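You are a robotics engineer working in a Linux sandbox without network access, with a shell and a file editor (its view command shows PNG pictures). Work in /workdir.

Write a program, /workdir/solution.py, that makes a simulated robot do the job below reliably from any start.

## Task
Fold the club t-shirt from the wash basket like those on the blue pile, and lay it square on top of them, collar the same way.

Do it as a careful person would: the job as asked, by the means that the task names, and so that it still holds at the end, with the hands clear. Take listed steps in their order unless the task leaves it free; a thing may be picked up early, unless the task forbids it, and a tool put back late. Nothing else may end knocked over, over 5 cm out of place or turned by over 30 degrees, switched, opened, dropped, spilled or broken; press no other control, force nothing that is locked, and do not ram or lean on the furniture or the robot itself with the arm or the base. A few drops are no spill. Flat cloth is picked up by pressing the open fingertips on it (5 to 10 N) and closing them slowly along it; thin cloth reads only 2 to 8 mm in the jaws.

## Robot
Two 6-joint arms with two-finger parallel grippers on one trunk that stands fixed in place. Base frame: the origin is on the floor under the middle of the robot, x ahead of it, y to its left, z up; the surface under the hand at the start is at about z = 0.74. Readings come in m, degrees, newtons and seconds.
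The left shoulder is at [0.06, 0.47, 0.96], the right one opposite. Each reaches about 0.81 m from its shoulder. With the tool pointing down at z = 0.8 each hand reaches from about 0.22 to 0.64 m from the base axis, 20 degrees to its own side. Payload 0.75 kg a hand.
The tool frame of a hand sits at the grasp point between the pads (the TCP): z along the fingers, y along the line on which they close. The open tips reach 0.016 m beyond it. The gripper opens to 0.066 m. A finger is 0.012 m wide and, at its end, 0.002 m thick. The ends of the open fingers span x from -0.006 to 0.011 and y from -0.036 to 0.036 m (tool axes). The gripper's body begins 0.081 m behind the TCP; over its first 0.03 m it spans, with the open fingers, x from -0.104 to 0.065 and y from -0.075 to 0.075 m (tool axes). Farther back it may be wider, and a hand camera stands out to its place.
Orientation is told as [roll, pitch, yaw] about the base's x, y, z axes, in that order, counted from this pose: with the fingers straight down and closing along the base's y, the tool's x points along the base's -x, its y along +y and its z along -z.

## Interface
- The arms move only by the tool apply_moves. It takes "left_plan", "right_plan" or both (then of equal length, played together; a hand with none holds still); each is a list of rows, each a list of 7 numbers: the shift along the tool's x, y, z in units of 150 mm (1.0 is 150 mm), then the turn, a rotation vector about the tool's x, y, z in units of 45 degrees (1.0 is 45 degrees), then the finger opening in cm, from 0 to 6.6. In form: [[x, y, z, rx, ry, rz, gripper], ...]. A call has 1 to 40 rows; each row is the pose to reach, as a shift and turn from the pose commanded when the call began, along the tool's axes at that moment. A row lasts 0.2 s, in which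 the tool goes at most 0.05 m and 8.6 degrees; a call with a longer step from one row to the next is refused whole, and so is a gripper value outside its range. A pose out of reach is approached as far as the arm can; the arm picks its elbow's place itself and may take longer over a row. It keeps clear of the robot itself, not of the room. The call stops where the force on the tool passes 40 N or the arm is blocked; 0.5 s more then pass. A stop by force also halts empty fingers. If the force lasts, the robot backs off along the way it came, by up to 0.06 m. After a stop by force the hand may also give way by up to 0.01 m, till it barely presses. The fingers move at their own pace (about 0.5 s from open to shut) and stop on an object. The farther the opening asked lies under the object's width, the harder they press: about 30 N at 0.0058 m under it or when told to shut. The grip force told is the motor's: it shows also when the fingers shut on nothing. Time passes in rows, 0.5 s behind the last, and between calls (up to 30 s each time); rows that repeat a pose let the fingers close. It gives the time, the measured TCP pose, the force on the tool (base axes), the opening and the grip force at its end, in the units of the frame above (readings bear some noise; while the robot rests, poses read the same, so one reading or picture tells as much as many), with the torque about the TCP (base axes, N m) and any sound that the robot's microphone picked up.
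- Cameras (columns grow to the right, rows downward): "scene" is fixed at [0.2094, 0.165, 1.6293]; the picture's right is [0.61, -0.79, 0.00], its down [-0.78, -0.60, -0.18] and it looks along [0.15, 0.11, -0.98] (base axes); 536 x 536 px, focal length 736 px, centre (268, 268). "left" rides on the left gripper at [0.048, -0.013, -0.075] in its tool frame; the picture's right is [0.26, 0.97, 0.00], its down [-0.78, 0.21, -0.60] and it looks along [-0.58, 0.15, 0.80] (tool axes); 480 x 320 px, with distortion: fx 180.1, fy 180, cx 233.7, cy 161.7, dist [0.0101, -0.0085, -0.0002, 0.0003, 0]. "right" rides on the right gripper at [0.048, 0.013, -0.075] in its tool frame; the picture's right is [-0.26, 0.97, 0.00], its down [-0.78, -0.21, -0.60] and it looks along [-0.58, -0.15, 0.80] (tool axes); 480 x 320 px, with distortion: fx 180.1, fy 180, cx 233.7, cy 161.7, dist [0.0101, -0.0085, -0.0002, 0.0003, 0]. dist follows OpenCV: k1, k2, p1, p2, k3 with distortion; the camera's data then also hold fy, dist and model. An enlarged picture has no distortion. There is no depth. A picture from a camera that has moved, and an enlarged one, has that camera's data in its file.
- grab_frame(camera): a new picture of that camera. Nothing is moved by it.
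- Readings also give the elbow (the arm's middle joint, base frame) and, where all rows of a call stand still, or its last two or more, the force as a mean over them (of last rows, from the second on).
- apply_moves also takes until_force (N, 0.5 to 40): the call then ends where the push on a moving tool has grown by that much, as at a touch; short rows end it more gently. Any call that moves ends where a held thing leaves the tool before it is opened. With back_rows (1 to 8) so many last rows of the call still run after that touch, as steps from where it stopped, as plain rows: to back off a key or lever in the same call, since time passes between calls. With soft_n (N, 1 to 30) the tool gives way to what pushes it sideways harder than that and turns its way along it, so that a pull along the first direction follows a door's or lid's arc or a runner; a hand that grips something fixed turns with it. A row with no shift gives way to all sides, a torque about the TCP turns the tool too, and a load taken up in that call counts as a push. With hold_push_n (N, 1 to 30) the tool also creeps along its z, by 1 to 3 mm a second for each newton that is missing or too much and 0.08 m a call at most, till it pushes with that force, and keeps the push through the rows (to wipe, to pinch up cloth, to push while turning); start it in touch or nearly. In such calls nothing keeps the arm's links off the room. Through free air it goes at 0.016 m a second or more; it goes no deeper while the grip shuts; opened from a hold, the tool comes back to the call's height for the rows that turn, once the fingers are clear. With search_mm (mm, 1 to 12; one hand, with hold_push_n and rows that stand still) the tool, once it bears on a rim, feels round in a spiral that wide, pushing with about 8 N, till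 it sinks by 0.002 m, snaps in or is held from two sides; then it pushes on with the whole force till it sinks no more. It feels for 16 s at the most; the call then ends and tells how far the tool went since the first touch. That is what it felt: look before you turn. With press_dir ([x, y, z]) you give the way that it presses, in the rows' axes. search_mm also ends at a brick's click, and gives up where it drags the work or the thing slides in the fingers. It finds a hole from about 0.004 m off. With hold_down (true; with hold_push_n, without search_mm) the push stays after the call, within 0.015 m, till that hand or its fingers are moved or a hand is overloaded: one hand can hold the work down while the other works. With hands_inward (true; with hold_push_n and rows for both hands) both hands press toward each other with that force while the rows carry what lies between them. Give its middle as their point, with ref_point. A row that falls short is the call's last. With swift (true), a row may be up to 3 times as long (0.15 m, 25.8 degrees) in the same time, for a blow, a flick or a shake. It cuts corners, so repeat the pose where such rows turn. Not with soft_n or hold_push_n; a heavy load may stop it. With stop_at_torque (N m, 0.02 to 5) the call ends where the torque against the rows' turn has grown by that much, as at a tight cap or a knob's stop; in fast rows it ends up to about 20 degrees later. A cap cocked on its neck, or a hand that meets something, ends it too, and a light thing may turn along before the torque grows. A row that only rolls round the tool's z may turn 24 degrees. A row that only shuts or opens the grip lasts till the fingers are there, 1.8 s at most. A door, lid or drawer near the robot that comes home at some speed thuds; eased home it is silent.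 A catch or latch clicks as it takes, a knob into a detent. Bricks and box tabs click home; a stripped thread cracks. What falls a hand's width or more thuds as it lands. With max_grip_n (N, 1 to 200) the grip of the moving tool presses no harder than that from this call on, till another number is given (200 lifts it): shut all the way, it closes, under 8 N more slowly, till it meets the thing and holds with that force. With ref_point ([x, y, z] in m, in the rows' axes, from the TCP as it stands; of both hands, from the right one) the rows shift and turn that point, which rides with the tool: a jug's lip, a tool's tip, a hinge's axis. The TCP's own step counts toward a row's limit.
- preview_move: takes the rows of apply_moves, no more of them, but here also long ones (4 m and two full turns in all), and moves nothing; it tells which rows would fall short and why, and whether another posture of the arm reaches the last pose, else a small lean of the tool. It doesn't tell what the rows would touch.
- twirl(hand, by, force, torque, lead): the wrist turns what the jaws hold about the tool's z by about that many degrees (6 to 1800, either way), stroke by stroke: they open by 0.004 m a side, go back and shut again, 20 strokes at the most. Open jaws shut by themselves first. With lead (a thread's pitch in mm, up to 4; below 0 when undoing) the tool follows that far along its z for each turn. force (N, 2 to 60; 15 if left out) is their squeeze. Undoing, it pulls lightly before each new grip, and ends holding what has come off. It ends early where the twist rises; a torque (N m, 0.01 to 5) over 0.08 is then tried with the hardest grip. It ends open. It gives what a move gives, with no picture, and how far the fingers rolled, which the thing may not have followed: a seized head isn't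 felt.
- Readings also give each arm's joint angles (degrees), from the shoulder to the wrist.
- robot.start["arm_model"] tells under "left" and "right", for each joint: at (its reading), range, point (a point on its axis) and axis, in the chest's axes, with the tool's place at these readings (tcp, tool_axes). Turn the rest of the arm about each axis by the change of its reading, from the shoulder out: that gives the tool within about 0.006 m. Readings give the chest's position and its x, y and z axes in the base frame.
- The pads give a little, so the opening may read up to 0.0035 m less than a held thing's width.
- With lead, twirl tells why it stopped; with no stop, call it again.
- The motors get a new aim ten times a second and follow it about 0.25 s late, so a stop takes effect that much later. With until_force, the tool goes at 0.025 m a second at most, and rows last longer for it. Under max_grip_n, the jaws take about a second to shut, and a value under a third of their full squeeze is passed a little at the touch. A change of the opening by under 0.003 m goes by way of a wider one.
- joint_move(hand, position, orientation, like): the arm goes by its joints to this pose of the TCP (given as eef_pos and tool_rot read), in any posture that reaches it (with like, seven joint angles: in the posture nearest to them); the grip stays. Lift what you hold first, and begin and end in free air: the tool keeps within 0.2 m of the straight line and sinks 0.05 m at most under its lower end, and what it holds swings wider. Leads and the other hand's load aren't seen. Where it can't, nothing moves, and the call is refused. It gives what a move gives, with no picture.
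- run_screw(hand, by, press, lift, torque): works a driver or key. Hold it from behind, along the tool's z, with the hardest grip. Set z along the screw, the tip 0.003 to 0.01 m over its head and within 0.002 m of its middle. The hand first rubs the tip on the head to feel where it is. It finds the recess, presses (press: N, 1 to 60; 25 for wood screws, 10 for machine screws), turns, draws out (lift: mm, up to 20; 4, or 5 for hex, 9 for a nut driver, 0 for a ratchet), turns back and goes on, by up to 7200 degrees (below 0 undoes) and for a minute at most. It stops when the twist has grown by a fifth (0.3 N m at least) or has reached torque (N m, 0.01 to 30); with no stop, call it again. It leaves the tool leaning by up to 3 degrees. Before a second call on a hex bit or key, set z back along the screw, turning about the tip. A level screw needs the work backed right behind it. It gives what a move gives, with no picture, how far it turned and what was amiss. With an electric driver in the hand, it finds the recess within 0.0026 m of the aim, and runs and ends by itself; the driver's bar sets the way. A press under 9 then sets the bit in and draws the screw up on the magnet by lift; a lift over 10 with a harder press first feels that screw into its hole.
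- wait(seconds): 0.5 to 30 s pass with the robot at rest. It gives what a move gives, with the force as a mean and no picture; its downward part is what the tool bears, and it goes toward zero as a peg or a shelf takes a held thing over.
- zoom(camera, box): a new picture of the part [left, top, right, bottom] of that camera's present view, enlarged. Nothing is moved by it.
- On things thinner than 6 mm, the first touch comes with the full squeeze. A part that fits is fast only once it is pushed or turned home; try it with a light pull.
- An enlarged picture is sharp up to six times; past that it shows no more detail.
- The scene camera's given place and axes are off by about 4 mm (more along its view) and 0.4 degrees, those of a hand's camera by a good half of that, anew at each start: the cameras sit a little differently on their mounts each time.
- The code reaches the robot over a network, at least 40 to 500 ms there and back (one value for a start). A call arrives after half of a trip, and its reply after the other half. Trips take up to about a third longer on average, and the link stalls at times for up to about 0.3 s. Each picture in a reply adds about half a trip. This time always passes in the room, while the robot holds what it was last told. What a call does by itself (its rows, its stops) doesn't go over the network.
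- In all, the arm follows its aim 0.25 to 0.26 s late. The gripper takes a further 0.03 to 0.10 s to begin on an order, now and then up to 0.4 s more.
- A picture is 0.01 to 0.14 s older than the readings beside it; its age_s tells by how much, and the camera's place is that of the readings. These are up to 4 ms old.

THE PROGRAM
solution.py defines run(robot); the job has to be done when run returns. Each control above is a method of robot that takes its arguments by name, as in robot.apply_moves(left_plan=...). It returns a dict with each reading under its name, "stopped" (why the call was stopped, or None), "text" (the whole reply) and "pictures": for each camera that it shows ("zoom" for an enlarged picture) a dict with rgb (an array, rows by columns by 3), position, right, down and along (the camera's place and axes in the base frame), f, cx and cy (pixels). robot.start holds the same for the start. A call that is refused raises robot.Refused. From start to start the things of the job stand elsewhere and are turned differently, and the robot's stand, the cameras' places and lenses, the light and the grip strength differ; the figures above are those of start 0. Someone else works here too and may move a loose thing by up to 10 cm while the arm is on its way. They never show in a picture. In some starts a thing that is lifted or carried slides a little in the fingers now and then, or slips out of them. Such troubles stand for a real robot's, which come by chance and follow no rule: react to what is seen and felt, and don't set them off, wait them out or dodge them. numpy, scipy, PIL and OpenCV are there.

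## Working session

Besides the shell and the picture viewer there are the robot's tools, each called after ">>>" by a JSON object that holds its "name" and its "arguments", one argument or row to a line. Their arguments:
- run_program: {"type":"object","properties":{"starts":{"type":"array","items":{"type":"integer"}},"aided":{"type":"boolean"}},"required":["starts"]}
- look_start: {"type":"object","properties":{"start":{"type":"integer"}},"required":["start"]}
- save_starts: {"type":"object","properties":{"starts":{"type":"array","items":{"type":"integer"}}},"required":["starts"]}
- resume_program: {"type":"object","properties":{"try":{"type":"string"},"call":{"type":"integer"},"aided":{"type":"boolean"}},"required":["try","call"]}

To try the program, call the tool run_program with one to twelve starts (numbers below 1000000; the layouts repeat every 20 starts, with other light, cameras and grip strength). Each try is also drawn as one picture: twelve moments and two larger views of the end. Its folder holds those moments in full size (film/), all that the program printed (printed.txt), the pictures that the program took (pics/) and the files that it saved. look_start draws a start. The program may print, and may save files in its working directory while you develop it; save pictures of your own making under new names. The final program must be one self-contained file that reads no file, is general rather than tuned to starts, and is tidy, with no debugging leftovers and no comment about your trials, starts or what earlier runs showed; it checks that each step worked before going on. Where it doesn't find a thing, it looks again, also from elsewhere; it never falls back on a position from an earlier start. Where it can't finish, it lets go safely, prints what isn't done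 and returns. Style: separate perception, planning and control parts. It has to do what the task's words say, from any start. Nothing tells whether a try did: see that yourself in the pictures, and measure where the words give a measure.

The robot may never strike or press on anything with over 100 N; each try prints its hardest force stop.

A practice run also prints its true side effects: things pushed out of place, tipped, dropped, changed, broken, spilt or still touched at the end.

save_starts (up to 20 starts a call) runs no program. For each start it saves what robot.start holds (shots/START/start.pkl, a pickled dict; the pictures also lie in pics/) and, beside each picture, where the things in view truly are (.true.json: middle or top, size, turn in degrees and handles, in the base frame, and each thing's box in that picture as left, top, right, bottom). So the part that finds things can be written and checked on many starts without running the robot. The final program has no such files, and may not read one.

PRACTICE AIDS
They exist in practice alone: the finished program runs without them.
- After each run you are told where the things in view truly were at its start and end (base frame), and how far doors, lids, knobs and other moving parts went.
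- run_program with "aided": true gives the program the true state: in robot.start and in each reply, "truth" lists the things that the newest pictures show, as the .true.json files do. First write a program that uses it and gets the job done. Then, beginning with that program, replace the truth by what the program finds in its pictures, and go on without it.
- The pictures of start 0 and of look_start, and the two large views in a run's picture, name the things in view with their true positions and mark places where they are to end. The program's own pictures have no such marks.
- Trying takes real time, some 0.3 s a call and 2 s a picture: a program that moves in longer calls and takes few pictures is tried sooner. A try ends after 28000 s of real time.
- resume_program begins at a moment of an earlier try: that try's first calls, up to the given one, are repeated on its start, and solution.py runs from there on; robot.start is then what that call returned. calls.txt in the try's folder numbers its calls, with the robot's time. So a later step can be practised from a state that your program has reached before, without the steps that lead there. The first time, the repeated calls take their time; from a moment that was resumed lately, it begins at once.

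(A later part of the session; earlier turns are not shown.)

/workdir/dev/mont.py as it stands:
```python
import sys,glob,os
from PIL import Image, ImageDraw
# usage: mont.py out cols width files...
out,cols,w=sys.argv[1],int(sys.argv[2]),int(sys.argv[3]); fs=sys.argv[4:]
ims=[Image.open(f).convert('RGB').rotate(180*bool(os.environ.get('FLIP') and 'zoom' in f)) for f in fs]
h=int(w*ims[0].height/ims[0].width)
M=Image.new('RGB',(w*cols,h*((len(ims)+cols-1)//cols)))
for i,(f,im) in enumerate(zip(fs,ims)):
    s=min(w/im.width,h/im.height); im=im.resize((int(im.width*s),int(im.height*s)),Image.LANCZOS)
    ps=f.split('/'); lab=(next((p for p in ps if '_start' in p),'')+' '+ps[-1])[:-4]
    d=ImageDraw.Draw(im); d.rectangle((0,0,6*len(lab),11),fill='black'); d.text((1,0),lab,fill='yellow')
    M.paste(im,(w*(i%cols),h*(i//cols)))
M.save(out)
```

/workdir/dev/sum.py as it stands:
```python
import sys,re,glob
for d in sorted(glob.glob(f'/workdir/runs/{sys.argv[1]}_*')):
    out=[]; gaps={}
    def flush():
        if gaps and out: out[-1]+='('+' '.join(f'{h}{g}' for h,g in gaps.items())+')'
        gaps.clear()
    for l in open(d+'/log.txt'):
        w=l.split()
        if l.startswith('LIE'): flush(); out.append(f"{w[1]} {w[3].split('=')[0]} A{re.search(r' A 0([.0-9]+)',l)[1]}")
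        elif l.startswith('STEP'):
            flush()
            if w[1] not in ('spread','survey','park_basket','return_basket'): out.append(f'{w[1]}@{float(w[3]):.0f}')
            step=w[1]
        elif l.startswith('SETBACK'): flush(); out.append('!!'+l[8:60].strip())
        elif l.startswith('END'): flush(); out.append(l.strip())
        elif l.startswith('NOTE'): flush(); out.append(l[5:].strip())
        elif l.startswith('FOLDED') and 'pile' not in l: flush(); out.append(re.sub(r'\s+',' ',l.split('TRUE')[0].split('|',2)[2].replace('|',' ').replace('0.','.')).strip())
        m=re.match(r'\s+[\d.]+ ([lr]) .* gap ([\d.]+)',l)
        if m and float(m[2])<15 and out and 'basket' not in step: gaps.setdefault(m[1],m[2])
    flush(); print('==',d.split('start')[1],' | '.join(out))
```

```bash
cd /workdir && python3 dev/sum.py 066; python3 dev/fin.py 066
```

```text
== 281 DRAG -0.30 A.045(r5.5) | ENDS -0.20 A.059(r3.5 l3.3) | SIDE+1 1.03 A.100(r3.3 l4.4) | SIDE-1 0.97 A.119(r3.1 l4.2) | SIDE+1 1.00 A.119(r3.3 l3.3) | SIDE-1 0.96 A.127(r3.3 l4.0) | SIDE+1 1.06 A.129(r5.1 l3.7) | FOLD 1.00 A.131(r4.2 l3.5) | halve@282 | L .440 W .180 b .010 d .006 em [-8 -3] 1 wr .0 | fine(l4.2 r5.1) | stage@304 | L .256 W .182 b .012 d .003 em [-6 -6] 1 wr .0 | fine | stage@329 | L .248 W .180 b .009 d .012 em [ 4 -6] 10 wr .0 | askew 1.2 | fetch_pile@335 | push err [-1  7] 1.4 | push err [-9  0] 0.8 | stack@391 | rel [278  -4] -0.8(l6.4 r4.6) | inspect@417 | L .235 W .184 b .010 d .011 em [13 -9] 7 wr 1.0 | on pile [22. -6.] | askew 0.9, sticking out 0.8 | return_pile@421 | push err [-10  -1] -4.8 | push err [  9 -15] -3.2 | push err [ 1 -9] -1.9 | inspect@490 | L .234 W .182 b .007 d .009 em [ 9 -11] 4 wr 3.4 | on pile [ 14. -10.] | wrinkled 1.7 | start_over@493 | tidy_up@493 | END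 493.2 []
== 283 DRAG -0.30 A.047(r2.9) | ENDS 0.35 A.066(r3.9 l3.9)(r10.6) | !!the shirt clung to a finger | DRAG 0.19 A.039(r4.6) | ENDS -0.42 A.044(r3.4 l3.3) | DRAG 0.32 A.061(r2.1) | ENDS -0.16 A.073(r4.0 l3.6) | SIDE-1 0.65 A.100(r3.3 l3.3) | SIDE+1 0.49 A.109(r3.4 l3.6) | SIDE-1 0.80 A.107(r3.4 l3.3) | SIDE+1 0.81 A.113(r3.2 l3.0) | FOLD 1.01 A.132(r3.6 l3.6) | halve@438 | L .439 W .173 b .008 d .007 em [-2 5] 9 wr .1 | askew 1.1(l4.4 r5.0) | stage@461 | L .252 W .180 b .004 d .006 em [-2 3] 2 wr .0 | fine | stage@489 | L .237 W .177 b .004 d .007 em [11 7] 12 wr .0 | askew 1.5 | tidy_up@492 | END 491.9 the shirt is not folded on the pile
== 286 DRAG -0.28 A.047(r4.2) | ENDS 0.27 A.051(r4.5 l4.5) | SIDE+1 0.62 A.070(r3.2 l1.9) | DRAG 0.27 A.088(r4.5) | ENDS 0.51 A.062(r8.6 l7.0) | DRAG 0.34 A.045(r8.0) | ENDS 0.15 A.051(r3.2 l7.4) | DRAG 0.44 A.056(r3.2) | ENDS 0.41 A.057(r2.2 l3.2) | DRAG 0.99 A.093(r3.8) | ENDS 0.29 A.051(r3.5 l5.1) | DRAG 0.43 A.065(r3.8) | ENDS 0.67 A.073(r2.2 l3.8) | DRAG 0.29 A.061(r8.0) | tidy_up@506 | END 505.9 the shirt is not folded on the pile
== 287 DRAG -0.25 A.042(r3.2) | ENDS 0.35 A.054(r3.0 l3.4) | SIDE+1 1.06 A.098(r2.8 l4.0) | SIDE-1 0.63 A.124(r4.2 l4.3) | SIDE+1 1.09 A.127(r3.4 l4.6) | FOLD 1.03 A.131(r3.8 l3.1) | halve@198 | L .434 W .170 b .005 d .009 em [-2 8] -1 wr .0 | fine(l6.5 r6.0) | stage@221 | L .245 W .177 b .006 d .007 em [-4 9] 1 wr .0 | fine | stage@243 | L .236 W .174 b .005 d .008 em [5 9] -2 wr .0 | fine | fetch_pile@249 | push err [11  3] -5.1 | push err [19 -3] -0.7 | push err [ 5 -1] -0.2 | push err [-2 -6] -0.0 | stack@344 | rel [255   3] -0.9(l6.0 r5.5) | inspect@366 | L .223 W .174 b .009 d .007 em [ 6 15] 3 wr .0 | on pile [ 6. 12.] | fine | return_pile@369 | push err [ -3 -17] -1.7 | push err [-15  -9]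 -5.9 | push err [-3 -4] -2.2 | push err [  5 -23] -0.4 | inspect@455 | L .230 W .178 b .008 d .008 em [ 1 12] 1 wr .5 | on pile [ 6. 11.] | fine | tidy_up@457 | END 478.8 []
== 292 DRAG -0.26 A.039(r3.8) | ENDS 0.25 A.056(r8.4 l4.6) | SIDE-1 0.66 A.061(r3.5 l3.2) | SIDE+1 0.48 A.098(r3.8 l3.2) | SIDE-1 0.89 A.119(r3.5 l3.8) | SIDE+1 1.08 A.126(r3.5 l3.2) | FOLD 1.02 A.132(r3.8 l3.8) | halve@278 | L .434 W .170 b .005 d .010 em [0 6] 0 wr .0 | fine(l3.8 r5.2) | stage@301 | L .266 W .171 b .006 d .005 em [0 3] -1 wr .0 | fine | stage@329 | L .252 W .172 b .003 d .014 em [10 0] -2 wr .4 | fine | fetch_pile@337 | push err [-6  6] 2.7 | push err [11  2] -0.5 | push err [ 0 15] 0.0 | push err [ 5 10] -1.2 | stack@457 | rel [278  -5] 1.0(l5.5 r6.1) | inspect@483 | L .233 W .171 b .006 d .007 em [20 2] 2 wr .2 | on pile [30. -3.] | collar off the end 1.0 | return_pile@486 | push err [-7 -3] -2.8 | push err [ -2 -12] -3.9 | push err [  3 -17] -1.1 | push err [  9 -27] 0.9 | !![ 0.44 -1.07  0.76] is out of reach | return_pile@595 | !![ 0.44 -1.07  0.76] is out of reach | return_pile@599 | !![ 0.44 -1.07  0.76] is out of reach | return_pile@599 | !![ 0.44 -1.07  0.76] is out of reach | return_pile@599 | !![ 0.44 -1.07  0.76] is out of reach | return_pile@599 | !![ 0.44 -1.07  0.76] is out of reach | return_pile@599 | !![ 0.44 -1.07  0.76] is out of reach | return_pile@599 | !![ 0.44 -1.07  0.76] is out of reach | return_pile@599 | !![ 0.44 -1.07  0.76] is out of reach | tidy_up@599 | !![ 0.44 -1.07  0.76] is out of reach | tidy_up@599 | !![ 0.44 -1.07  0.76] is out of reach | tidy_up@599 | !![ 0.44 -1.07  0.76] is out of reach | tidy_up@599 | !![ 0.44 -1.07  0.76] is out of reach | tidy_up@599 | !![ 0.44 -1.07  0.76] is out of reach | tidy_up@599 | !![ 0.44 -1.07  0.76] is out of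 reach | tidy_up@599 | !![ 0.44 -1.07  0.76] is out of reach | tidy_up@599 | !![ 0.44 -1.07  0.76] is out of reach | tidy_up@599 | !![ 0.44 -1.07  0.76] is out of reach | END 598.7 []
== 298 DRAG -0.32 A.039(r3.6) | ENDS 0.11 A.046(r3.2 l4.8) | SIDE+1 1.06 A.095(r3.2 l4.4) | FOLD 1.04 A.124(r4.0 l4.0) | halve@190 | L .434 W .183 b .007 d .008 em [-2 -7] 4 wr .0 | fine(l4.8 r6.8) | stage@219 | L .257 W .184 b .012 d .005 em [ -2 -12] 3 wr .0 | fine | stage@248 | L .246 W .181 b .015 d .009 em [ 7 -10] 5 wr .0 | fine | fetch_pile@256 | push err [-1 15] 4.2 | push err [10 19] 2.4 | push err [ 5 13] -1.1 | stack@355 | rel [289  -9] 0.3(l4.0 r7.2) | inspect@387 | L .225 W .192 b .006 d .012 em [11 -4] 7 wr .0 | on pile [18. -9.] | askew 0.9 | return_pile@390 | push err [ -6 -21] 1.4 | push err [  8 -13] 0.8 | push err [-2 -8] -0.5 | push err [  7 -18] 1.4 | inspect@510 | L .226 W .189 b .003 d .008 em [ 10 -10] 2 wr .7 | on pile [ 11. -10.] | fine | tidy_up@514 | END 541.0 []
066_start281 near +15 far -5 right +6 left +1 neck [120.  -3.] top 0.815 pile ('0.356', '-0.062') ('0.358', '-0.07') seen [ 0.349 -0.063 sh [['0.004', '0.002'], ['0.002', '-0.']] |  L 0.256 W 0.182 L 0.248 W 0.180 | L 0.235 W 0.184
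066_start287 near -3 far -16 right +1 left -6 neck [108.  19.] top 0.816 pile ('0.365', '-0.041') ('0.361', '-0.049') seen [ 0.359 -0.051 sh [['0.006', '0.008'], ['-0.008', '0.006']] |  L 0.245 W 0.177 L 0.236 W 0.174 | L 0.223 W 0.174
066_start292 near -2 far +9 right +4 left -17 neck [125.  -7.] top 0.82 pile ('0.372', '-0.015') ('0.37', '-0.027') seen [ 0.366 -0.011 sh [['-0.004', '0.002'], ['0.002', '-0.01']] |  L 0.266 W 0.171 L 0.252 W 0.172 | L 0.233 W 0.171
066_start298 near +9 far -5 right -2 left -2 neck [119.  -2.] top 0.819 pile ('0.354', '-0.025') ('0.356', '-0.04') seen [ 0.362 -0.026 sh [['-0.01', '0.006'], ['-0.004', '-0.006']] |  L 0.257 W 0.184 L 0.246 W 0.181 | L 0.225 W 0.192
```

```bash
cd /workdir && python3 dev/mont.py /tmp/o.png 6 280 runs/066_start286/*lie.png runs/066_start283/*lie.png; python3 dev/mont.py /tmp/o2.png 5 340 runs/066_start2{81,87,92,98}/*top.png runs/066_start28{1,3}/*packet.png;  grep "^LIE" runs/066_start286/log.txt | cut -c1-120
```

```text
LIE DRAG sc -0.28=0.36-0.65 sp 0.00 yaw -153 up 0 A 0.047|co 0.0 sh 0.0/0.0 sl 0.0/0.0|fl 0.5/0.4 he 0.5/0.8 TRUE [[0.45
LIE ENDS sc 0.27=0.62-0.35 sp 0.00 yaw 172 up 0 A 0.051|co 0.7 sh 0.8/0.9 sl 0.5/0.5|fl 0.3/0.0 he 0.2/0.1 TRUE [[0.384,
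LIE SIDE+1 sc 0.62=0.78-0.17 sp 0.00 yaw -15 up 0 A 0.070|co 0.9 sh 0.9/0.5 sl 0.5/0.2|fl 0.2/0.4 he 0.6/0.1 TRUE [[0.29
LIE DRAG sc 0.27=0.49-0.22 sp 0.01 yaw -172 up 0 A 0.088|co 0.0 sh 0.1/0.0 sl 0.0/0.5|fl 0.8/0.4 he 0.9/0.1 TRUE [[0.264
LIE ENDS sc 0.51=0.74-0.22 sp 0.00 yaw 17 up 0 A 0.062|co 0.8 sh 0.8/1.0 sl 0.8/0.2|fl 0.6/0.2 he 0.3/0.0 TRUE [[0.445, 
LIE DRAG sc 0.34=0.74-0.41 sp 0.00 yaw -164 up 0 A 0.045|co 0.9 sh 0.9/0.8 sl 0.4/0.4|fl 0.0/0.1 he 0.0/0.0 TRUE [[0.38,
LIE ENDS sc 0.15=0.58-0.41 sp 0.00 yaw 119 up 0 A 0.051|co 0.4 sh 0.4/0.0 sl 0.1/0.0|fl 0.8/0.4 he 0.4/0.5 TRUE [[0.416,
LIE DRAG sc 0.44=0.82-0.36 sp 0.00 yaw 55 up 0 A 0.056|co 0.0 sh 0.0/0.0 sl 0.6/0.0|fl 0.8/1.0 he 0.9/0.5 TRUE [[0.375, 
LIE ENDS sc 0.41=0.71-0.29 sp 0.00 yaw 170 up 0 A 0.057|co 0.6 sh 0.9/0.8 sl 0.2/0.3|fl 0.0/0.8 he 0.0/0.4 TRUE [[0.401,
LIE DRAG sc 0.99=0.92-0.01 sp 0.00 yaw 59 up 1 A 0.093|co 1.0 sh 0.9/1.0 sl 0.9/0.3|fl 0.7/0.0 he 0.8/0.3 TRUE [[0.535, 
LIE ENDS sc 0.29=0.65-0.40 sp 0.00 yaw -66 up 1 A 0.051|co 0.8 sh 0.7/0.2 sl 0.0/0.5|fl 0.0/0.8 he 0.0/0.4 TRUE [[0.341,
LIE DRAG sc 0.43=0.69-0.25 sp 0.00 yaw 23 up 0 A 0.065|co 0.6 sh 0.1/0.7 sl 0.1/0.5|fl 0.8/0.1 he 0.5/0.0 TRUE [[0.31, -
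LIE ENDS sc 0.67=0.73-0.16 sp 0.00 yaw -3 up 1 A 0.073|co 0.3 sh 0.0/0.7 sl 0.7/0.5|fl 0.4/0.2 he 0.8/0.0 TRUE [[0.391, 
LIE DRAG sc 0.29=0.67-0.35 sp 0.00 yaw 55 up 1 A 0.061|co 0.0 sh 0.0/0.0 sl 0.4/0.0|fl 0.6/0.7 he 1.0/0.5 TRUE [[0.533, 
```

View /tmp/o.png

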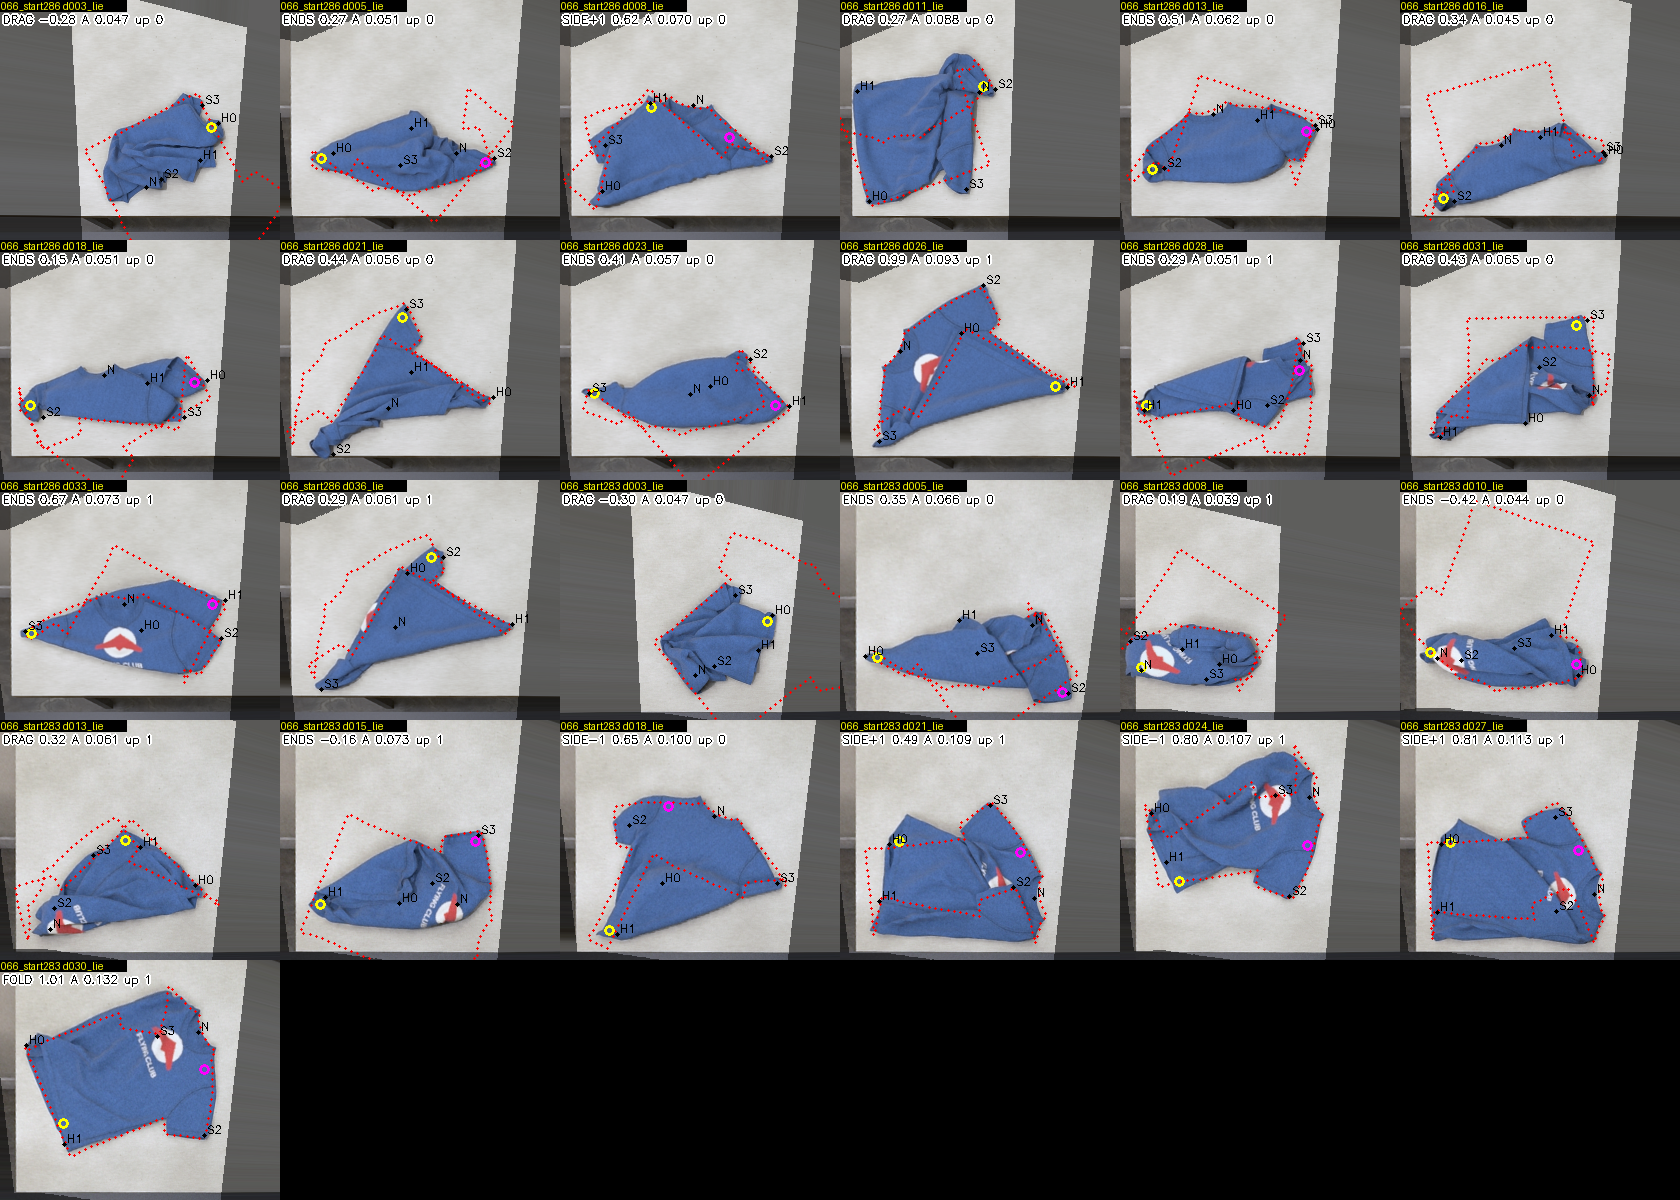

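View /tmp/o2.png

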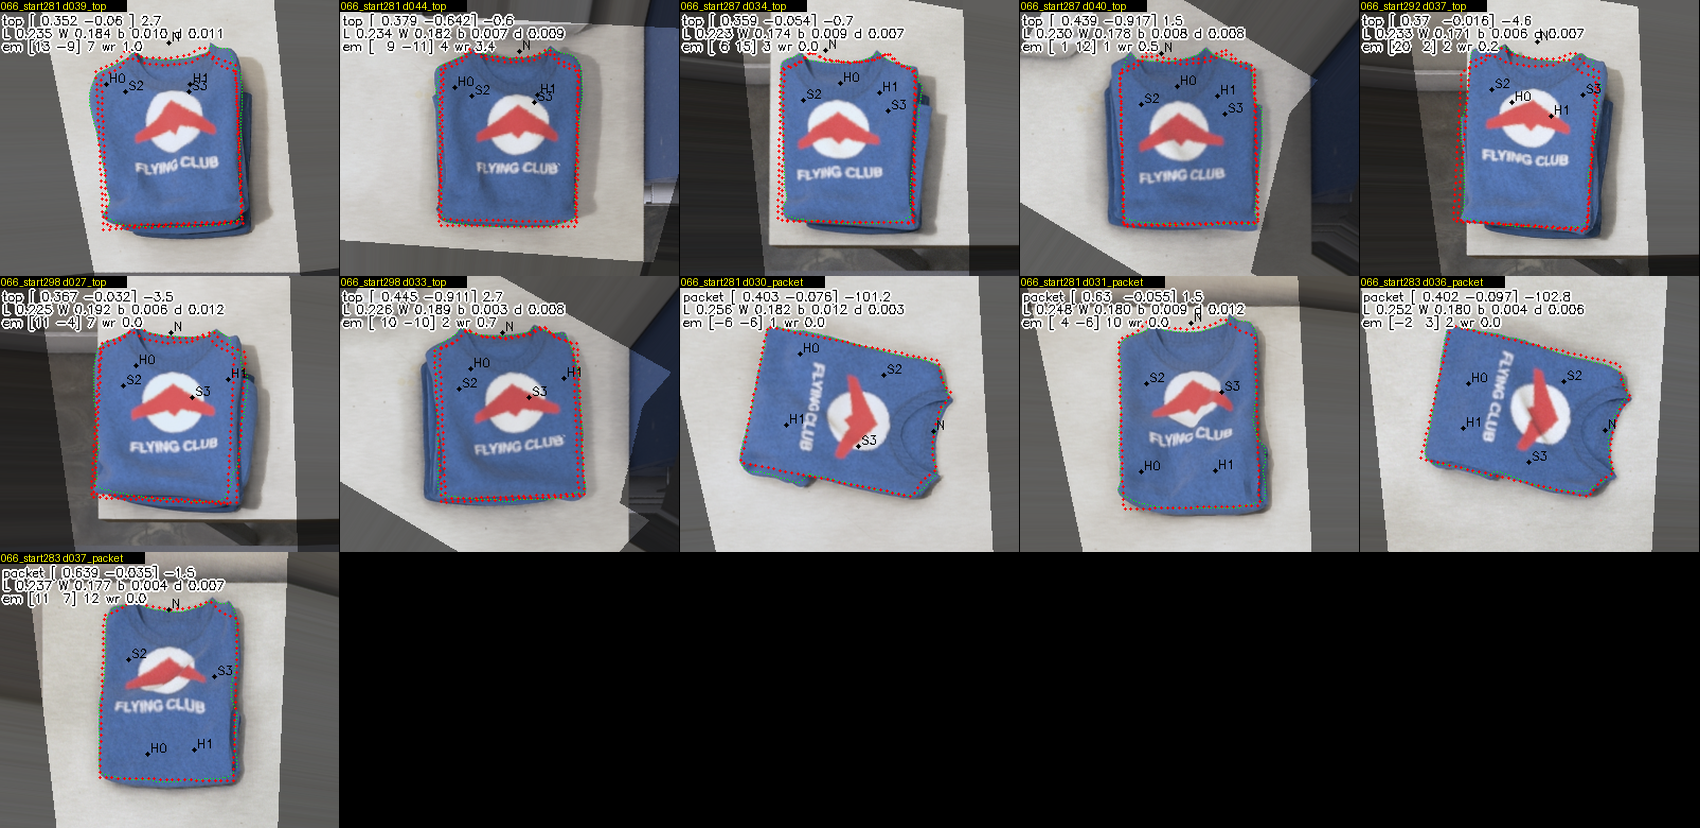

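```bash
cd /workdir && awk '/LIE ENDS/{n++} n==1' runs/066_start283/log.txt | cut -c1-200 | head -70; ls runs/066_start283/pics | grep png | head -40 | tr '\n' ' '
```

```text
LIE ENDS sc 0.35=0.58-0.22 sp 0.01 yaw 180 up 0 A 0.066|co 0.6 sh 0.8/0.2 sl 0.6/0.5|fl 0.0/0.8 he 0.0/0.2 TRUE [[0.326, 0.114, 0.744], [0.417, -0.122, 0.742], [0.234, -0.394, 0.745], [0.334, -0.166, 
  90.6 r [ 0.238 -0.378  0.868] e[-3  0  5] F[-1  0  1] tilt 24 gap 35.9 q[ 37  -2 135 -10  69 -17] t3
  90.6 l [0.325 0.085 0.867] e[ -4   7 -12] F[-2  2  1] tilt 0 gap 41.0 q[ 55  29  88   0  64 -45] t3
  91.8 r [ 0.238 -0.378  0.798] e[-1  1  4] F[0 1 0] tilt 24 gap 35.9 q[ 36  12 138 -11  54 -15] t1
  91.8 l [0.325 0.085 0.797] e[ 0  1 -4] F[ 1 -1  1] tilt 0 gap 41.0 q[ 55  36  90   0  55 -45] t1
shift right [-0.002 -0.006] 0.004
shift left [-0.     0.002] 0.005
  93.9 r [ 0.237 -0.385  0.769] e[-1  2  1] F[ 0  0 -1] tilt 24 gap 35.9 q[ 36  18 138 -13  47 -13] t3
  93.9 l [0.325 0.086 0.776] e[-2  2 -3] F[ 0 -1  1] tilt 0 gap 41.0 q[ 55  38  91   0  52 -45] t3
  95.1 r [ 0.237 -0.386  0.754] e[-1  2  7] F[-4  4 32] tilt 24 gap 36.0 q[ 36  20 138 -13  45 -12] t10
  95.1 l [0.327 0.085 0.76 ] e[-5  6 -4] F[-2  3  6] tilt 0 gap 40.9 q[ 55  40  91   0  50 -45] t10
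  96.0 r [ 0.237 -0.386  0.764] e[-1  2 -2] F[2 1 0] tilt 24 gap 35.9 q[ 36  20 138 -13  45 -12] t20
  101.8 r [ 0.237 -0.386  0.764] e[-3  0 -2] F[1 1 0] tilt 24 gap 3.9 q[ 36  20 139 -13  45 -13] t144
  101.8 l [0.327 0.085 0.76 ] e[-2  5 -4] F[-1  1  3] tilt 0 gap 3.9 q[ 55  40  90   0  51 -45] t144
  105.7 l [0.55 0.11 1.12] e[ -3  -3 -15] F[-3  1 -3] tilt 32 gap 3.7 q[ 35  38  28   6  84 -39] t60
  105.7 r [ 0.665 -0.372  1.12 ] e[ -3   1 -16] F[-5  0 -2] tilt 34 gap 3.6 q[  7  38  29   7  82 -91] t60
  109.5 l [0.24 0.06 0.77] e[-1  1  0] F[0 0 1] tilt 15 gap 3.5 q[ 65  30 109   5  27 -14] t29
  109.5 r [ 0.368 -0.419  0.77 ] e[-3  2  1] F[0 0 0] tilt 15 gap 3.5 q[   1   21  128   24   38 -124] t29
  111.9 l [0.232 0.089 0.89 ] e[ -2  -1 -11] F[ 1 -2 -1] tilt 15 gap 50.5 q[ 65  12 111   4  43 -14] t16
  111.9 r [ 0.376 -0.448  0.89 ] e[ -7   1 -11] F[ 0  0 -1] tilt 15 gap 50.5 q[  -4    6  121   16   61 -118] t16
STEP spread at 111.9
  115.5 l [0.25 0.6  1.07] e[ 4 -5 -7] F[ 1  0 -1] tilt 0 gap 35.5 q[-33 -24 113   0  92  -3] t22
  115.5 r [ 0.109 -0.275  1.459] e[ 1  5 -7] F[ 0  0 -3] tilt 61 gap 66.0 q[ 75 -20  35   1 105 141] t22
register [ 3.2 -1.  -1.6] own [2.5 1.8 2.1] {'near': (91, 0.0, 0.001), 'left': (131, 0.0, 0.001), 'far': (115, -0.0, 0.001)} [-0.017 -0.     0.009]
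  118.5 r [ 0.091 -0.272  1.459] e[ 0  1 -5] F[-1 -1 -3] tilt 61 gap 66.0 q[ 82 -20  34  -1 106 148] t4
register [ 3.6  0.3 -1.4] own [3.1 0.6 2.3] {'near': (163, 0.0, 0.001), 'left': (105, 0.0, 0.001)} [-0.003  0.    -0.   ]
  121.6 r [ 0.126 -0.277  1.465] e[ 0  3 -3] F[0 0 3] tilt 63 gap 66.0 q[ 70 -19  33   2 104 136] t4
register [ 3.4 -0.8 -1.4] own [2.5 1.6 2.4] {'left': (111, 0.0, 0.001), 'far': (133, 0.0, 0.001)} [-0.  0. -0.]
  125.1 r [ 0.216 -0.263  1.466] e[ 0  3 -4] F[0 1 3] tilt 65 gap 66.0 q[ 54 -15  34   0  96 162] t4
register [ 2.6 -1.3 -1.3] own [2.8 0.3 1.5] {'near': (114, -0.0, 0.002), 'left': (115, 0.0, 0.001)} [-0.     0.001  0.   ]
  128.5 r [ 0.309 -0.4    1.466] e[ 4  3 -4] F[0 1 2] tilt 65 gap 66.0 q[ 17 -14  33  -1  97 164] t3
register [ 1.3 -2.6 -1.2] own [2.8 0.2 1.4] {'near': (96, 0.0, 0.001), 'far': (82, -0.0, 0.001)} [-0.003  0.     0.009]
  131.6 r [ 0.304 -0.556  1.466] e[ 3  5 -1] F[1 0 0] tilt 65 gap 66.0 q[-16 -13  30  -2  99 164] t3
register [-0.7 -2.5 -1.1] own [2.5 0.5 1.1] {'near': (156, 0.0, 0.001)} [-0.  0. -0.]
  137.3 r [ 0.3  -0.45  1.1 ] e[ 4  3 -3] F[2 0 1] tilt 0 gap 66.0 q[  5 -21 104   0  98   6] t8
  139.7 l [0.36 0.07 1.19] e[-5 -2 -3] F[-1  2 -3] tilt 25 gap 66.0 q[ 50  21  38   8  98 -17] t8
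  143.7 l [0.36 0.01 0.77] e[-4 -2 -8] F[ 1 -4  3] tilt 25 gap 66.0 q[ 55  42  90  15  26 -28] t17
  146.3 r [ 0.36 -0.1   0.88] e[-4 -7  0] F[0 0 0] tilt 25 gap 66.0 q[ 47  17 107  17  35 -35] t16
  147.5 r [ 0.36 -0.1   0.81] e[-1 -4 -2] F[0 0 1] tilt 25 gap 66.0 q[ 47  26 109  24  24 -43] t9
  148.7 r [ 0.361 -0.096  0.784] e[-3 -9 -7] F[-1 -1  1] tilt 25 gap 66.0 q[ 47  30 109  28  21 -47] t9
  150.0 r [ 0.363 -0.091  0.771] e[-2 -8 -6] F[-1 -2  3] tilt 25 gap 66.0 q[ 47  33 108  29  19 -48] t9
  151.0 r [ 0.363 -0.091  0.768] e[-1 -7 -4] F[-2 -3  6] tilt 25 gap 66.0 q[ 47  33 108  30  19 -49] t7
  153.5 r [ 0.363 -0.091  0.768] e[-2 -4 -4] F[-1 -2  5] tilt 25 gap 10.6 q[ 47  33 108  30  19 -50] t24
  157.1 l [0.331 0.089 0.951] e[ -4   0 -14] F[ 2 -2 -1] tilt 25 gap 66.0 q[ 52  11 103  11  44 -26] t25
  159.9 r [ 0.363 -0.091  0.888] e[ -3  -6 -21] F[ 0  0 -2] tilt 25 gap 49.6 q[ 47  20 104  16  36 -34] t15
SETBACK the shirt clung to a finger
  160.9 l [0.331 0.089 0.961] e[ -6   3 -20] F[ 0  0 -1] tilt 25 gap 66.0 q[ 52  10 103  11  46 -25] t1
  162.7 l [0.331 0.089 1.081] e[ -3   0 -22] F[-1  0 -1] tilt 25 gap 66.0 q[ 51   6  85   8  67 -21] t1
  163.7 r [ 0.363 -0.091  0.898] e[ -4  -6 -21] F[ 0  0 -1] tilt 25 gap 49.6 q[ 47  19 104  15  38 -33] t1
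  165.5 r [ 0.363 -0.091  1.018] e[ -1  -2 -20] F[ 0 -1 -1] tilt 25 gap 49.6 q[ 48  11  90  11  58 -26] t1
STEP spread at 165.5
  168.8 l [0.25 0.6  1.07] e[-2  0 -5] F[0 1 1] tilt 0 gap 36.0 q[-34 -24 113   0  92  -5] t2
  168.8 r [ 0.109 -0.275  1.459] e[ 3  1 -4] F[ 0  0 -3] tilt 61 gap 65.6 q[ 71 -19  33   4 106 140] t2
register [ 3.2 -0.9 -1.7] own [2.5 1.7 2.2] {'near': (87, 0.0, 0.0), 'left': (102, 0.0, 0.001), 'far': (116, -0.0, 0.001)} [-0.016 -0.     0.01 ]
LIE DRAG sc 0.19=0.67-0.57 sp 0.00 yaw 148 up 1 A 0.039|co 0.7 sh 0.3/0.8 sl 0.0/0.7|fl 0.0/0.3 he 0.0/0.0 TRUE [[0.307, -0.071, 0.766], [0.344, 0.022, 0.768], [0.363, 0.151, 0.718], [0.268, -0.039, 0
  174.8 r [0.299 0.124 0.868] e[ 2 -2 -8] F[0 1 1] tilt 30 gap 35.6 q[ 61  55  45  25  64 -59] t2
  176.0 r [0.299 0.124 0.798] e[-1 -6 -7] F[0 1 1] tilt 30 gap 35.6 q[ 61  59  51  28  55 -64] t1
shift right [ 0.002 -0.006] 0.064
  177.7 r [0.302 0.124 0.78 ] e[ -4  -8 -12] F[-1 -4  1] tilt 30 gap 35.6 q[ 61  61  50  28  54 -65] t2
  178.8 r [0.306 0.126 0.768] e[-5 -4 -5] F[-2 -4  5] tilt 30 gap 35.5 q[ 61  63  48  29  54 -65] t5
  180.0 r [0.306 0.126 0.768] e[-3 -4 -4] F[-2 -3  4] tilt 30 gap 4.6 q[ 61  63  48  29  54 -65] t8
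  181.8 r [0.306 0.126 0.99 ] e[  0  -6 -35] F[ 0  0 -2] tilt 31 gap 4.6 q[ 62  50  34  20  75 -51] t9
  187.4 r [ 0.388 -0.6    1.32 ] e[ 9 -3 -8] F[ 0  0 -2] tilt 27 gap 4.3 q[-22   9  26   0 120  -1] t25
  192.6 r [0.308 0.082 0.77 ] e[ 7 -5 -4] F[-2 -6  9] tilt 3 gap 4.1 q[ 65  68  32   0  78 -30] t24
  194.9 r [0.308 0.082 0.89 ] e[ -3  -6 -29] F[0 0 0] tilt 6 gap 60.3 q[ 66  60  30   0  88 -31] t12
STEP spread at 194.9
  197.9 r [ 0.109 -0.275  1.459] e[ 2 -5 -4] F[ 0  0 -2] tilt 61 gap 66.0 q[ 70 -21  35   6 105 140] t2
register [ 3.2 -1.1 -1.7] own [2.5 1.9 2.2] {'near': (85, 0.0, 0.0), 'left': (130, -0.0, 0.001), 'far': (116, -0.0, 0.001)} [-0.016 -0.001  0.009]
000_left.png 000_right.png 000_scene.png 004_scene.png 007_right.png 008_zoom.png 012_scene.png 020_right.png 023_right.png 024_zoom.png 038_right.png 039_zoom.png 043_right.png 057_right.png 058_zoom.png 062_right.png 063_left.png 077_right.png 080_right.png 084_right.png 087_right.png 091_right.png 094_right.png 095_left.png 096_left.png 118_right.png 119_zoom.png 123_right.png 135_right.png 136_zoom.png 139_right.png 140_left.png 155_right.png 156_zoom.png 160_right.png 171_right.png 172_zoom.png 176_right.png 177_left.png 187_right.png 
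```

```bash
cd /workdir && grep "FOLDED |pile\|^Table" runs/066_start292/log.txt | cut -c1-100; awk '/STEP return_pile/,0' runs/066_start292/log.txt | cut -c1-130 | grep -v "^register\|^TRUE\|^follow" | head -100
```

```text
FOLDED |pile [ 0.427 -0.894] 0.9|L 0.223 W 0.177 b 0.002 d 0.011|em [1 2] 0 wr 0.0 
Table(near=0.2276629983664635, left=0.10207453342777134)
FOLDED |pile [ 0.426 -0.901] 1.1|L 0.223 W 0.178 b 0.001 d 0.010|em [1 1] 0 wr 0.0 
STEP return_pile at 486.1
PILE seen [ 0.371 -0.017] -4.8 [0.372, -0.015, 0.771] -3 [0.37, -0.027, 0.75] -3
  495.4 l [0.382 0.123 0.93 ] e[ -6   5 -10] F[-2  2 -1] tilt 14 gap 65.8 q[ 42  20  91  12  62 -57] t2
  496.6 l [0.382 0.123 0.86 ] e[-1  1 -2] F[0 0 1] tilt 14 gap 65.8 q[ 42  26  94  14  52 -60] t1
  497.9 l [0.382 0.123 0.804] e[-1  1 -2] F[1 0 2] tilt 14 gap 65.8 q[ 42  32  97  16  44 -63] t1
  498.9 l [0.382 0.123 0.787] e[-2  1 -3] F[ 0 -1  1] tilt 14 gap 65.8 q[ 42  34  97  17  42 -64] t1
  500.0 l [0.382 0.123 0.771] e[-1  1 -3] F[ 0 -2  2] tilt 14 gap 65.8 q[ 42  36  97  17  40 -65] t1
  500.9 l [0.382 0.123 0.764] e[-2  1 -3] F[0 0 1] tilt 14 gap 65.8 q[ 42  37  97  18  39 -66] t1
  501.9 l [0.382 0.123 0.759] e[-2  1 -3] F[0 0 0] tilt 14 gap 65.8 q[ 42  37  97  18  39 -66] t0
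  503.0 l [0.382 0.123 0.756] e[-2  2 -4] F[0 0 0] tilt 14 gap 65.8 q[ 42  38  97  18  38 -66] t1
  504.0 l [0.382 0.123 0.773] e[ -6   4 -17] F[ 2  0 -1] tilt 14 gap 65.8 q[ 42  37  97  18  40 -66] t1
  505.2 l [0.378 0.074 0.773] e[-4  8 -8] F[-2  2  2] tilt 14 gap 65.8 q[ 47  40  89  15  43 -58] t4
  506.4 l [0.364 0.035 0.772] e[-4  9 -9] F[-2  2  1] tilt 14 gap 65.8 q[ 52  43  85  11  43 -41] t12
  507.6 l [ 0.356 -0.005  0.773] e[ -3   8 -11] F[-2  3  2] tilt 14 gap 65.8 q[ 56  47  76   7  46 -25] t11
  508.8 l [ 0.364 -0.042  0.775] e[ -2  10 -12] F[-2  4  0] tilt 14 gap 65.8 q[ 58  54  63   6  52 -22] t8
  510.0 l [ 0.384 -0.078  0.776] e[ -5   7 -14] F[-4  4  1] tilt 18 gap 65.8 q[ 57  62  46  10  58 -32] t7
  511.2 l [ 0.382 -0.053  0.778] e[ -9   1 -21] F[ 3 -6  0] tilt 14 gap 65.8 q[ 57  60  50   8  59 -32] t3
  512.8 l [ 0.382 -0.053  0.918] e[ -6   4 -31] F[0 0 0] tilt 14 gap 65.8 q[ 56  53  39   7  79 -30] t1
  515.8 l [0.25 0.6  1.07] e[ 2  1 -4] F[0 1 1] tilt 0 gap 36.0 q[-34 -23 112   0  92  -5] t1
  515.8 r [ 0.109 -0.275  1.459] e[-1  1 -2] F[0 0 1] tilt 61 gap 66.1 q[ 77 -18  31  -1 107 142] t1
PILE seen [ 0.385 -0.171] 2.2 [0.372, -0.015, 0.771] -3 [0.37, -0.027, 0.75] -3
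NOTE push err [-7 -3] -2.8
  520.6 r [ 0.379 -0.03   0.93 ] e[-2 -2 -7] F[-2 -5 -1] tilt 12 gap 66.1 q[ 57  55  28  -8 108 142] t1
  522.0 r [ 0.379 -0.03   0.86 ] e[ 0 -3 -5] F[0 0 1] tilt 14 gap 66.1 q[ 57  57  38  -8  98 144] t1
  523.4 r [ 0.379 -0.03   0.807] e[ 1 -3 -5] F[ 0 -1  0] tilt 14 gap 66.1 q[ 57  60  42  -8  90 145] t1
  524.4 r [ 0.379 -0.03   0.79 ] e[ 0 -4 -6] F[0 0 2] tilt 14 gap 66.1 q[ 57  61  43  -8  88 145] t1
  525.5 r [ 0.379 -0.03   0.774] e[ 0 -3 -6] F[ 2 -1  0] tilt 14 gap 66.1 q[ 57  63  43  -8  86 146] t0
  526.4 r [ 0.379 -0.03   0.767] e[ 0 -4 -6] F[0 1 0] tilt 14 gap 66.1 q[ 57  63  43  -8  86 146] t0
  527.4 r [ 0.379 -0.03   0.762] e[ 0 -4 -5] F[0 0 1] tilt 14 gap 66.1 q[ 57  64  44  -8  85 146] t0
  528.4 r [ 0.379 -0.03   0.759] e[ 0 -4 -2] F[-2 -4  6] tilt 14 gap 65.8 q[ 57  64  44  -8  85 146] t0
  529.4 r [ 0.379 -0.03   0.775] e[ -2  -7 -17] F[1 2 0] tilt 14 gap 66.1 q[ 57  64  44  -8  86 146] t0
  530.8 r [ 0.381 -0.08   0.775] e[ -8  -2 -17] F[ 3  3 -1] tilt 14 gap 66.1 q[ 54  54  64  -9  76 145] t3
  532.0 r [ 0.372 -0.122  0.781] e[ -7  -2 -16] F[1 2 0] tilt 14 gap 66.1 q[ 53  44  81 -11  66 137] t8
  533.3 r [ 0.378 -0.162  0.78 ] e[ -7  -2 -14] F[2 2 0] tilt 14 gap 66.1 q[ 49  40  90 -12  61 134] t8
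  534.5 r [ 0.387 -0.202  0.778] e[ -6  -1 -14] F[ 2  2 -2] tilt 14 gap 66.1 q[ 45  37  96 -14  57 131] t7
  535.8 r [ 0.396 -0.241  0.777] e[ -5   0 -12] F[ 2  2 -1] tilt 14 gap 66.1 q[ 41  34 102 -15  53 128] t9
  537.0 r [ 0.405 -0.281  0.776] e[ -5   0 -11] F[ 0  2 -1] tilt 14 gap 66.1 q[ 35  32 106 -16  50 124] t11
  538.2 r [ 0.425 -0.319  0.775] e[-7 -1 -9] F[-1  0  0] tilt 14 gap 66.1 q[ 29  32 106 -16  51 126] t11
  539.4 r [ 0.423 -0.294  0.773] e[-4 -5 -6] F[-1 -2  0] tilt 14 gap 66.1 q[ 32  33 103 -16  52 128] t4
  541.0 r [ 0.423 -0.294  0.913] e[ -3  -4 -15] F[ 0  0 -1] tilt 14 gap 66.1 q[ 32  20  96 -13  73 123] t1
  543.1 r [ 0.302 -0.378  1.466] e[ 5  0 -6] F[ 0  0 -2] tilt 65 gap 66.1 q[ 20 -14  34   1  96 162] t1
PILE seen [ 0.429 -0.422] -0.1 [0.372, -0.015, 0.771] -3 [0.37, -0.027, 0.75] -3
NOTE push err [ -2 -12] -3.9
  547.7 r [ 0.429 -0.281  0.93 ] e[-1 -2 -3] F[0 0 0] tilt 14 gap 66.1 q[ 33  19  91 -12  78 124] t2
  548.9 r [ 0.429 -0.281  0.86 ] e[-1 -2 -3] F[1 1 1] tilt 14 gap 66.1 q[ 33  25  96 -13  67 126] t1
  550.3 r [ 0.429 -0.281  0.805] e[ 0 -2 -3] F[1 0 1] tilt 14 gap 66.1 q[ 33  31  98 -14  59 128] t1
  551.3 r [ 0.429 -0.281  0.788] e[-1 -3 -2] F[0 0 1] tilt 14 gap 66.1 q[ 33  33  99 -14  57 128] t1
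  552.3 r [ 0.429 -0.281  0.772] e[-1 -3 -3] F[0 1 1] tilt 14 gap 66.1 q[ 33  35  99 -15  55 129] t1
  553.3 r [ 0.429 -0.281  0.765] e[-1 -3 -4] F[0 0 1] tilt 14 gap 66.1 q[ 33  36  99 -15  54 130] t1
  554.3 r [ 0.429 -0.281  0.76 ] e[-1 -3 -2] F[-1  0  5] tilt 14 gap 65.8 q[ 33  37  99 -15  53 130] t1
  555.3 r [ 0.429 -0.281  0.773] e[ -4  -5 -13] F[ 2  1 -1] tilt 14 gap 66.1 q[ 33  36  99 -15  54 130] t1
  556.7 r [ 0.429 -0.331  0.773] e[ -7   0 -11] F[ 1  1 -1] tilt 14 gap 66.1 q[ 27  33 106 -16  50 126] t4
  558.0 r [ 0.43  -0.371  0.776] e[ -6   0 -10] F[ 2  1 -1] tilt 14 gap 66.1 q[ 22  30 109 -18  48 122] t10
  559.2 r [ 0.429 -0.411  0.775] e[ -5   1 -10] F[ 2  1 -2] tilt 14 gap 66.1 q[ 17  29 112 -19  45 119] t9
  560.4 r [ 0.429 -0.451  0.775] e[ -5   2 -10] F[ 2  1 -1] tilt 14 gap 66.1 q[ 11  28 115 -20  43 114] t8
  561.6 r [ 0.428 -0.491  0.775] e[ -5   2 -10] F[ 2  0 -1] tilt 14 gap 66.1 q[  5  27 117 -22  41 110] t9
  562.8 r [ 0.428 -0.531  0.774] e[ -5   2 -10] F[ 1  0 -1] tilt 14 gap 66.1 q[ -2  27 117 -22  39 104] t10
  563.9 r [ 0.425 -0.571  0.775] e[-5  3 -9] F[ 1  0 -2] tilt 14 gap 66.1 q[ -8  27 117 -23  37  97] t10
  565.2 r [ 0.424 -0.546  0.774] e[ -5  -1 -10] F[ 2 -1 -2] tilt 14 gap 66.1 q[ -5  26 118 -23  37 100] t6
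  566.8 r [ 0.424 -0.546  0.914] e[ -6  -1 -13] F[ 0  0 -2] tilt 14 gap 66.1 q[ -5   9 112 -16  60  90] t1
  569.2 r [ 0.315 -0.517  1.466] e[ 3 -1 -4] F[0 0 0] tilt 65 gap 66.1 q[-10 -14  32  -1  97 163] t1
PILE seen [ 0.43  -0.678] -0.0 [0.372, -0.015, 0.771] -3 [0.37, -0.027, 0.75] -3
NOTE push err [  3 -17] -1.1
  573.8 r [ 0.43  -0.537  0.93 ] e[-1 -2  1] F[-1 -1  0] tilt 14 gap 66.1 q[ -3   7 108 -15  65  91] t1
  575.0 r [ 0.43  -0.537  0.86 ] e[-1 -1  0] F[0 0 0] tilt 14 gap 66.1 q[ -3  14 114 -17  53  94] t1
  576.4 r [ 0.43  -0.537  0.802] e[-1 -1 -1] F[0 1 1] tilt 14 gap 66.1 q[ -3  22 116 -20  43  98] t1
  577.6 r [ 0.43  -0.537  0.785] e[-1 -1 -1] F[ 0 -1  1] tilt 14 gap 66.1 q[ -3  24 116 -21  40 100] t1
  578.6 r [ 0.43  -0.537  0.769] e[-1 -1 -1] F[ 1 -1  0] tilt 14 gap 66.1 q[ -3  27 116 -22  38 101] t1
  579.6 r [ 0.43  -0.537  0.762] e[-1 -1 -2] F[0 0 0] tilt 14 gap 66.1 q[ -3  28 116 -23  37 102] t1
  580.6 r [ 0.43  -0.537  0.757] e[-1 -1  1] F[-2  2 11] tilt 14 gap 66.1 q[ -3  28 116 -24  37 102] t0
  581.6 r [ 0.43  -0.537  0.773] e[ -4   0 -10] F[ 2 -1 -2] tilt 14 gap 66.1 q[ -3  27 116 -22  38 101] t1
  582.8 r [ 0.43  -0.587  0.773] e[-7  4 -8] F[-2  2  3] tilt 14 gap 66.1 q[-10  27 116 -22  37  94] t3
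  584.0 r [ 0.431 -0.625  0.773] e[-6  5 -5] F[-2  2  0] tilt 14 gap 66.1 q[-16  28 113 -22  37  89] t8
  585.2 r [ 0.43  -0.662  0.77 ] e[-5  5 -5] F[-1  1  0] tilt 14 gap 66.1 q[-21  30 110 -22  37  83] t7
  586.4 r [ 0.43  -0.699  0.77 ] e[-4  5 -6] F[-1  1  0] tilt 14 gap 66.1 q[-26  32 107 -20  38  77] t8
  587.6 r [ 0.429 -0.736  0.771] e[-4  6 -6] F[-3  1  0] tilt 14 gap 66.1 q[-30  34 102 -19  39  71] t8
  588.8 r [ 0.428 -0.773  0.771] e[-5  7 -7] F[-2  2  1] tilt 14 gap 66.1 q[-34  36  97 -17  40  65] t7
  590.0 r [ 0.425 -0.811  0.772] e[-4  8 -7] F[-1  3  1] tilt 14 gap 66.1 q[-39  39  92 -15  42  57] t9
  591.2 r [ 0.424 -0.786  0.773] e[ -7   2 -16] F[ 3 -2 -2] tilt 14 gap 66.1 q[-37  38  95 -16  40  60] t7
  592.8 r [ 0.424 -0.786  0.913] e[ -7   2 -20] F[ 0  1 -2] tilt 14 gap 66.1 q[-37  24  90 -12  60  54] t1
  595.3 r [ 0.281 -0.605  1.466] e[ 4 -4 -5] F[ 0  1 -2] tilt 65 gap 66.1 q[-33 -13  32   1  98 162] t2
PILE seen [ 0.435 -0.928] 2.1 [0.372, -0.015, 0.771] -3 [0.37, -0.027, 0.75] -3
NOTE push err [  9 -27] 0.9
SETBACK [ 0.44 -1.07  0.76] is out of reach
STEP return_pile at 595.3
  598.7 r [ 0.277 -0.612  1.466] e[ 2 -1 -3] F[ 0  0 -2] tilt 65 gap 66.1 q[-33 -14  33   0  97 163] t1
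PILE seen [ 0.435 -0.929] 2.0 [0.372, -0.015, 0.771] -3 [0.37, -0.027, 0.75] -3
SETBACK [ 0.44 -1.07  0.76] is out of reach
STEP return_pile at 598.7
PILE seen [ 0.435 -0.928] 2.0 [0.372, -0.015, 0.771] -3 [0.37, -0.027, 0.75] -3
SETBACK [ 0.44 -1.07  0.76] is out of reach
STEP return_pile at 598.7
PILE seen [ 0.435 -0.928] 2.1 [0.372, -0.015, 0.771] -3 [0.37, -0.027, 0.75] -3
SETBACK [ 0.44 -1.07  0.76] is out of reach
STEP return_pile at 598.7
PILE seen [ 0.435 -0.928] 2.0 [0.372, -0.015, 0.771] -3 [0.37, -0.027, 0.75] -3
SETBACK [ 0.44 -1.07  0.76] is out of reach
STEP return_pile at 598.7
PILE seen [ 0.435 -0.929] 2.0 [0.372, -0.015, 0.771] -3 [0.37, -0.027, 0.75] -3
SETBACK [ 0.44 -1.07  0.76] is out of reach
```

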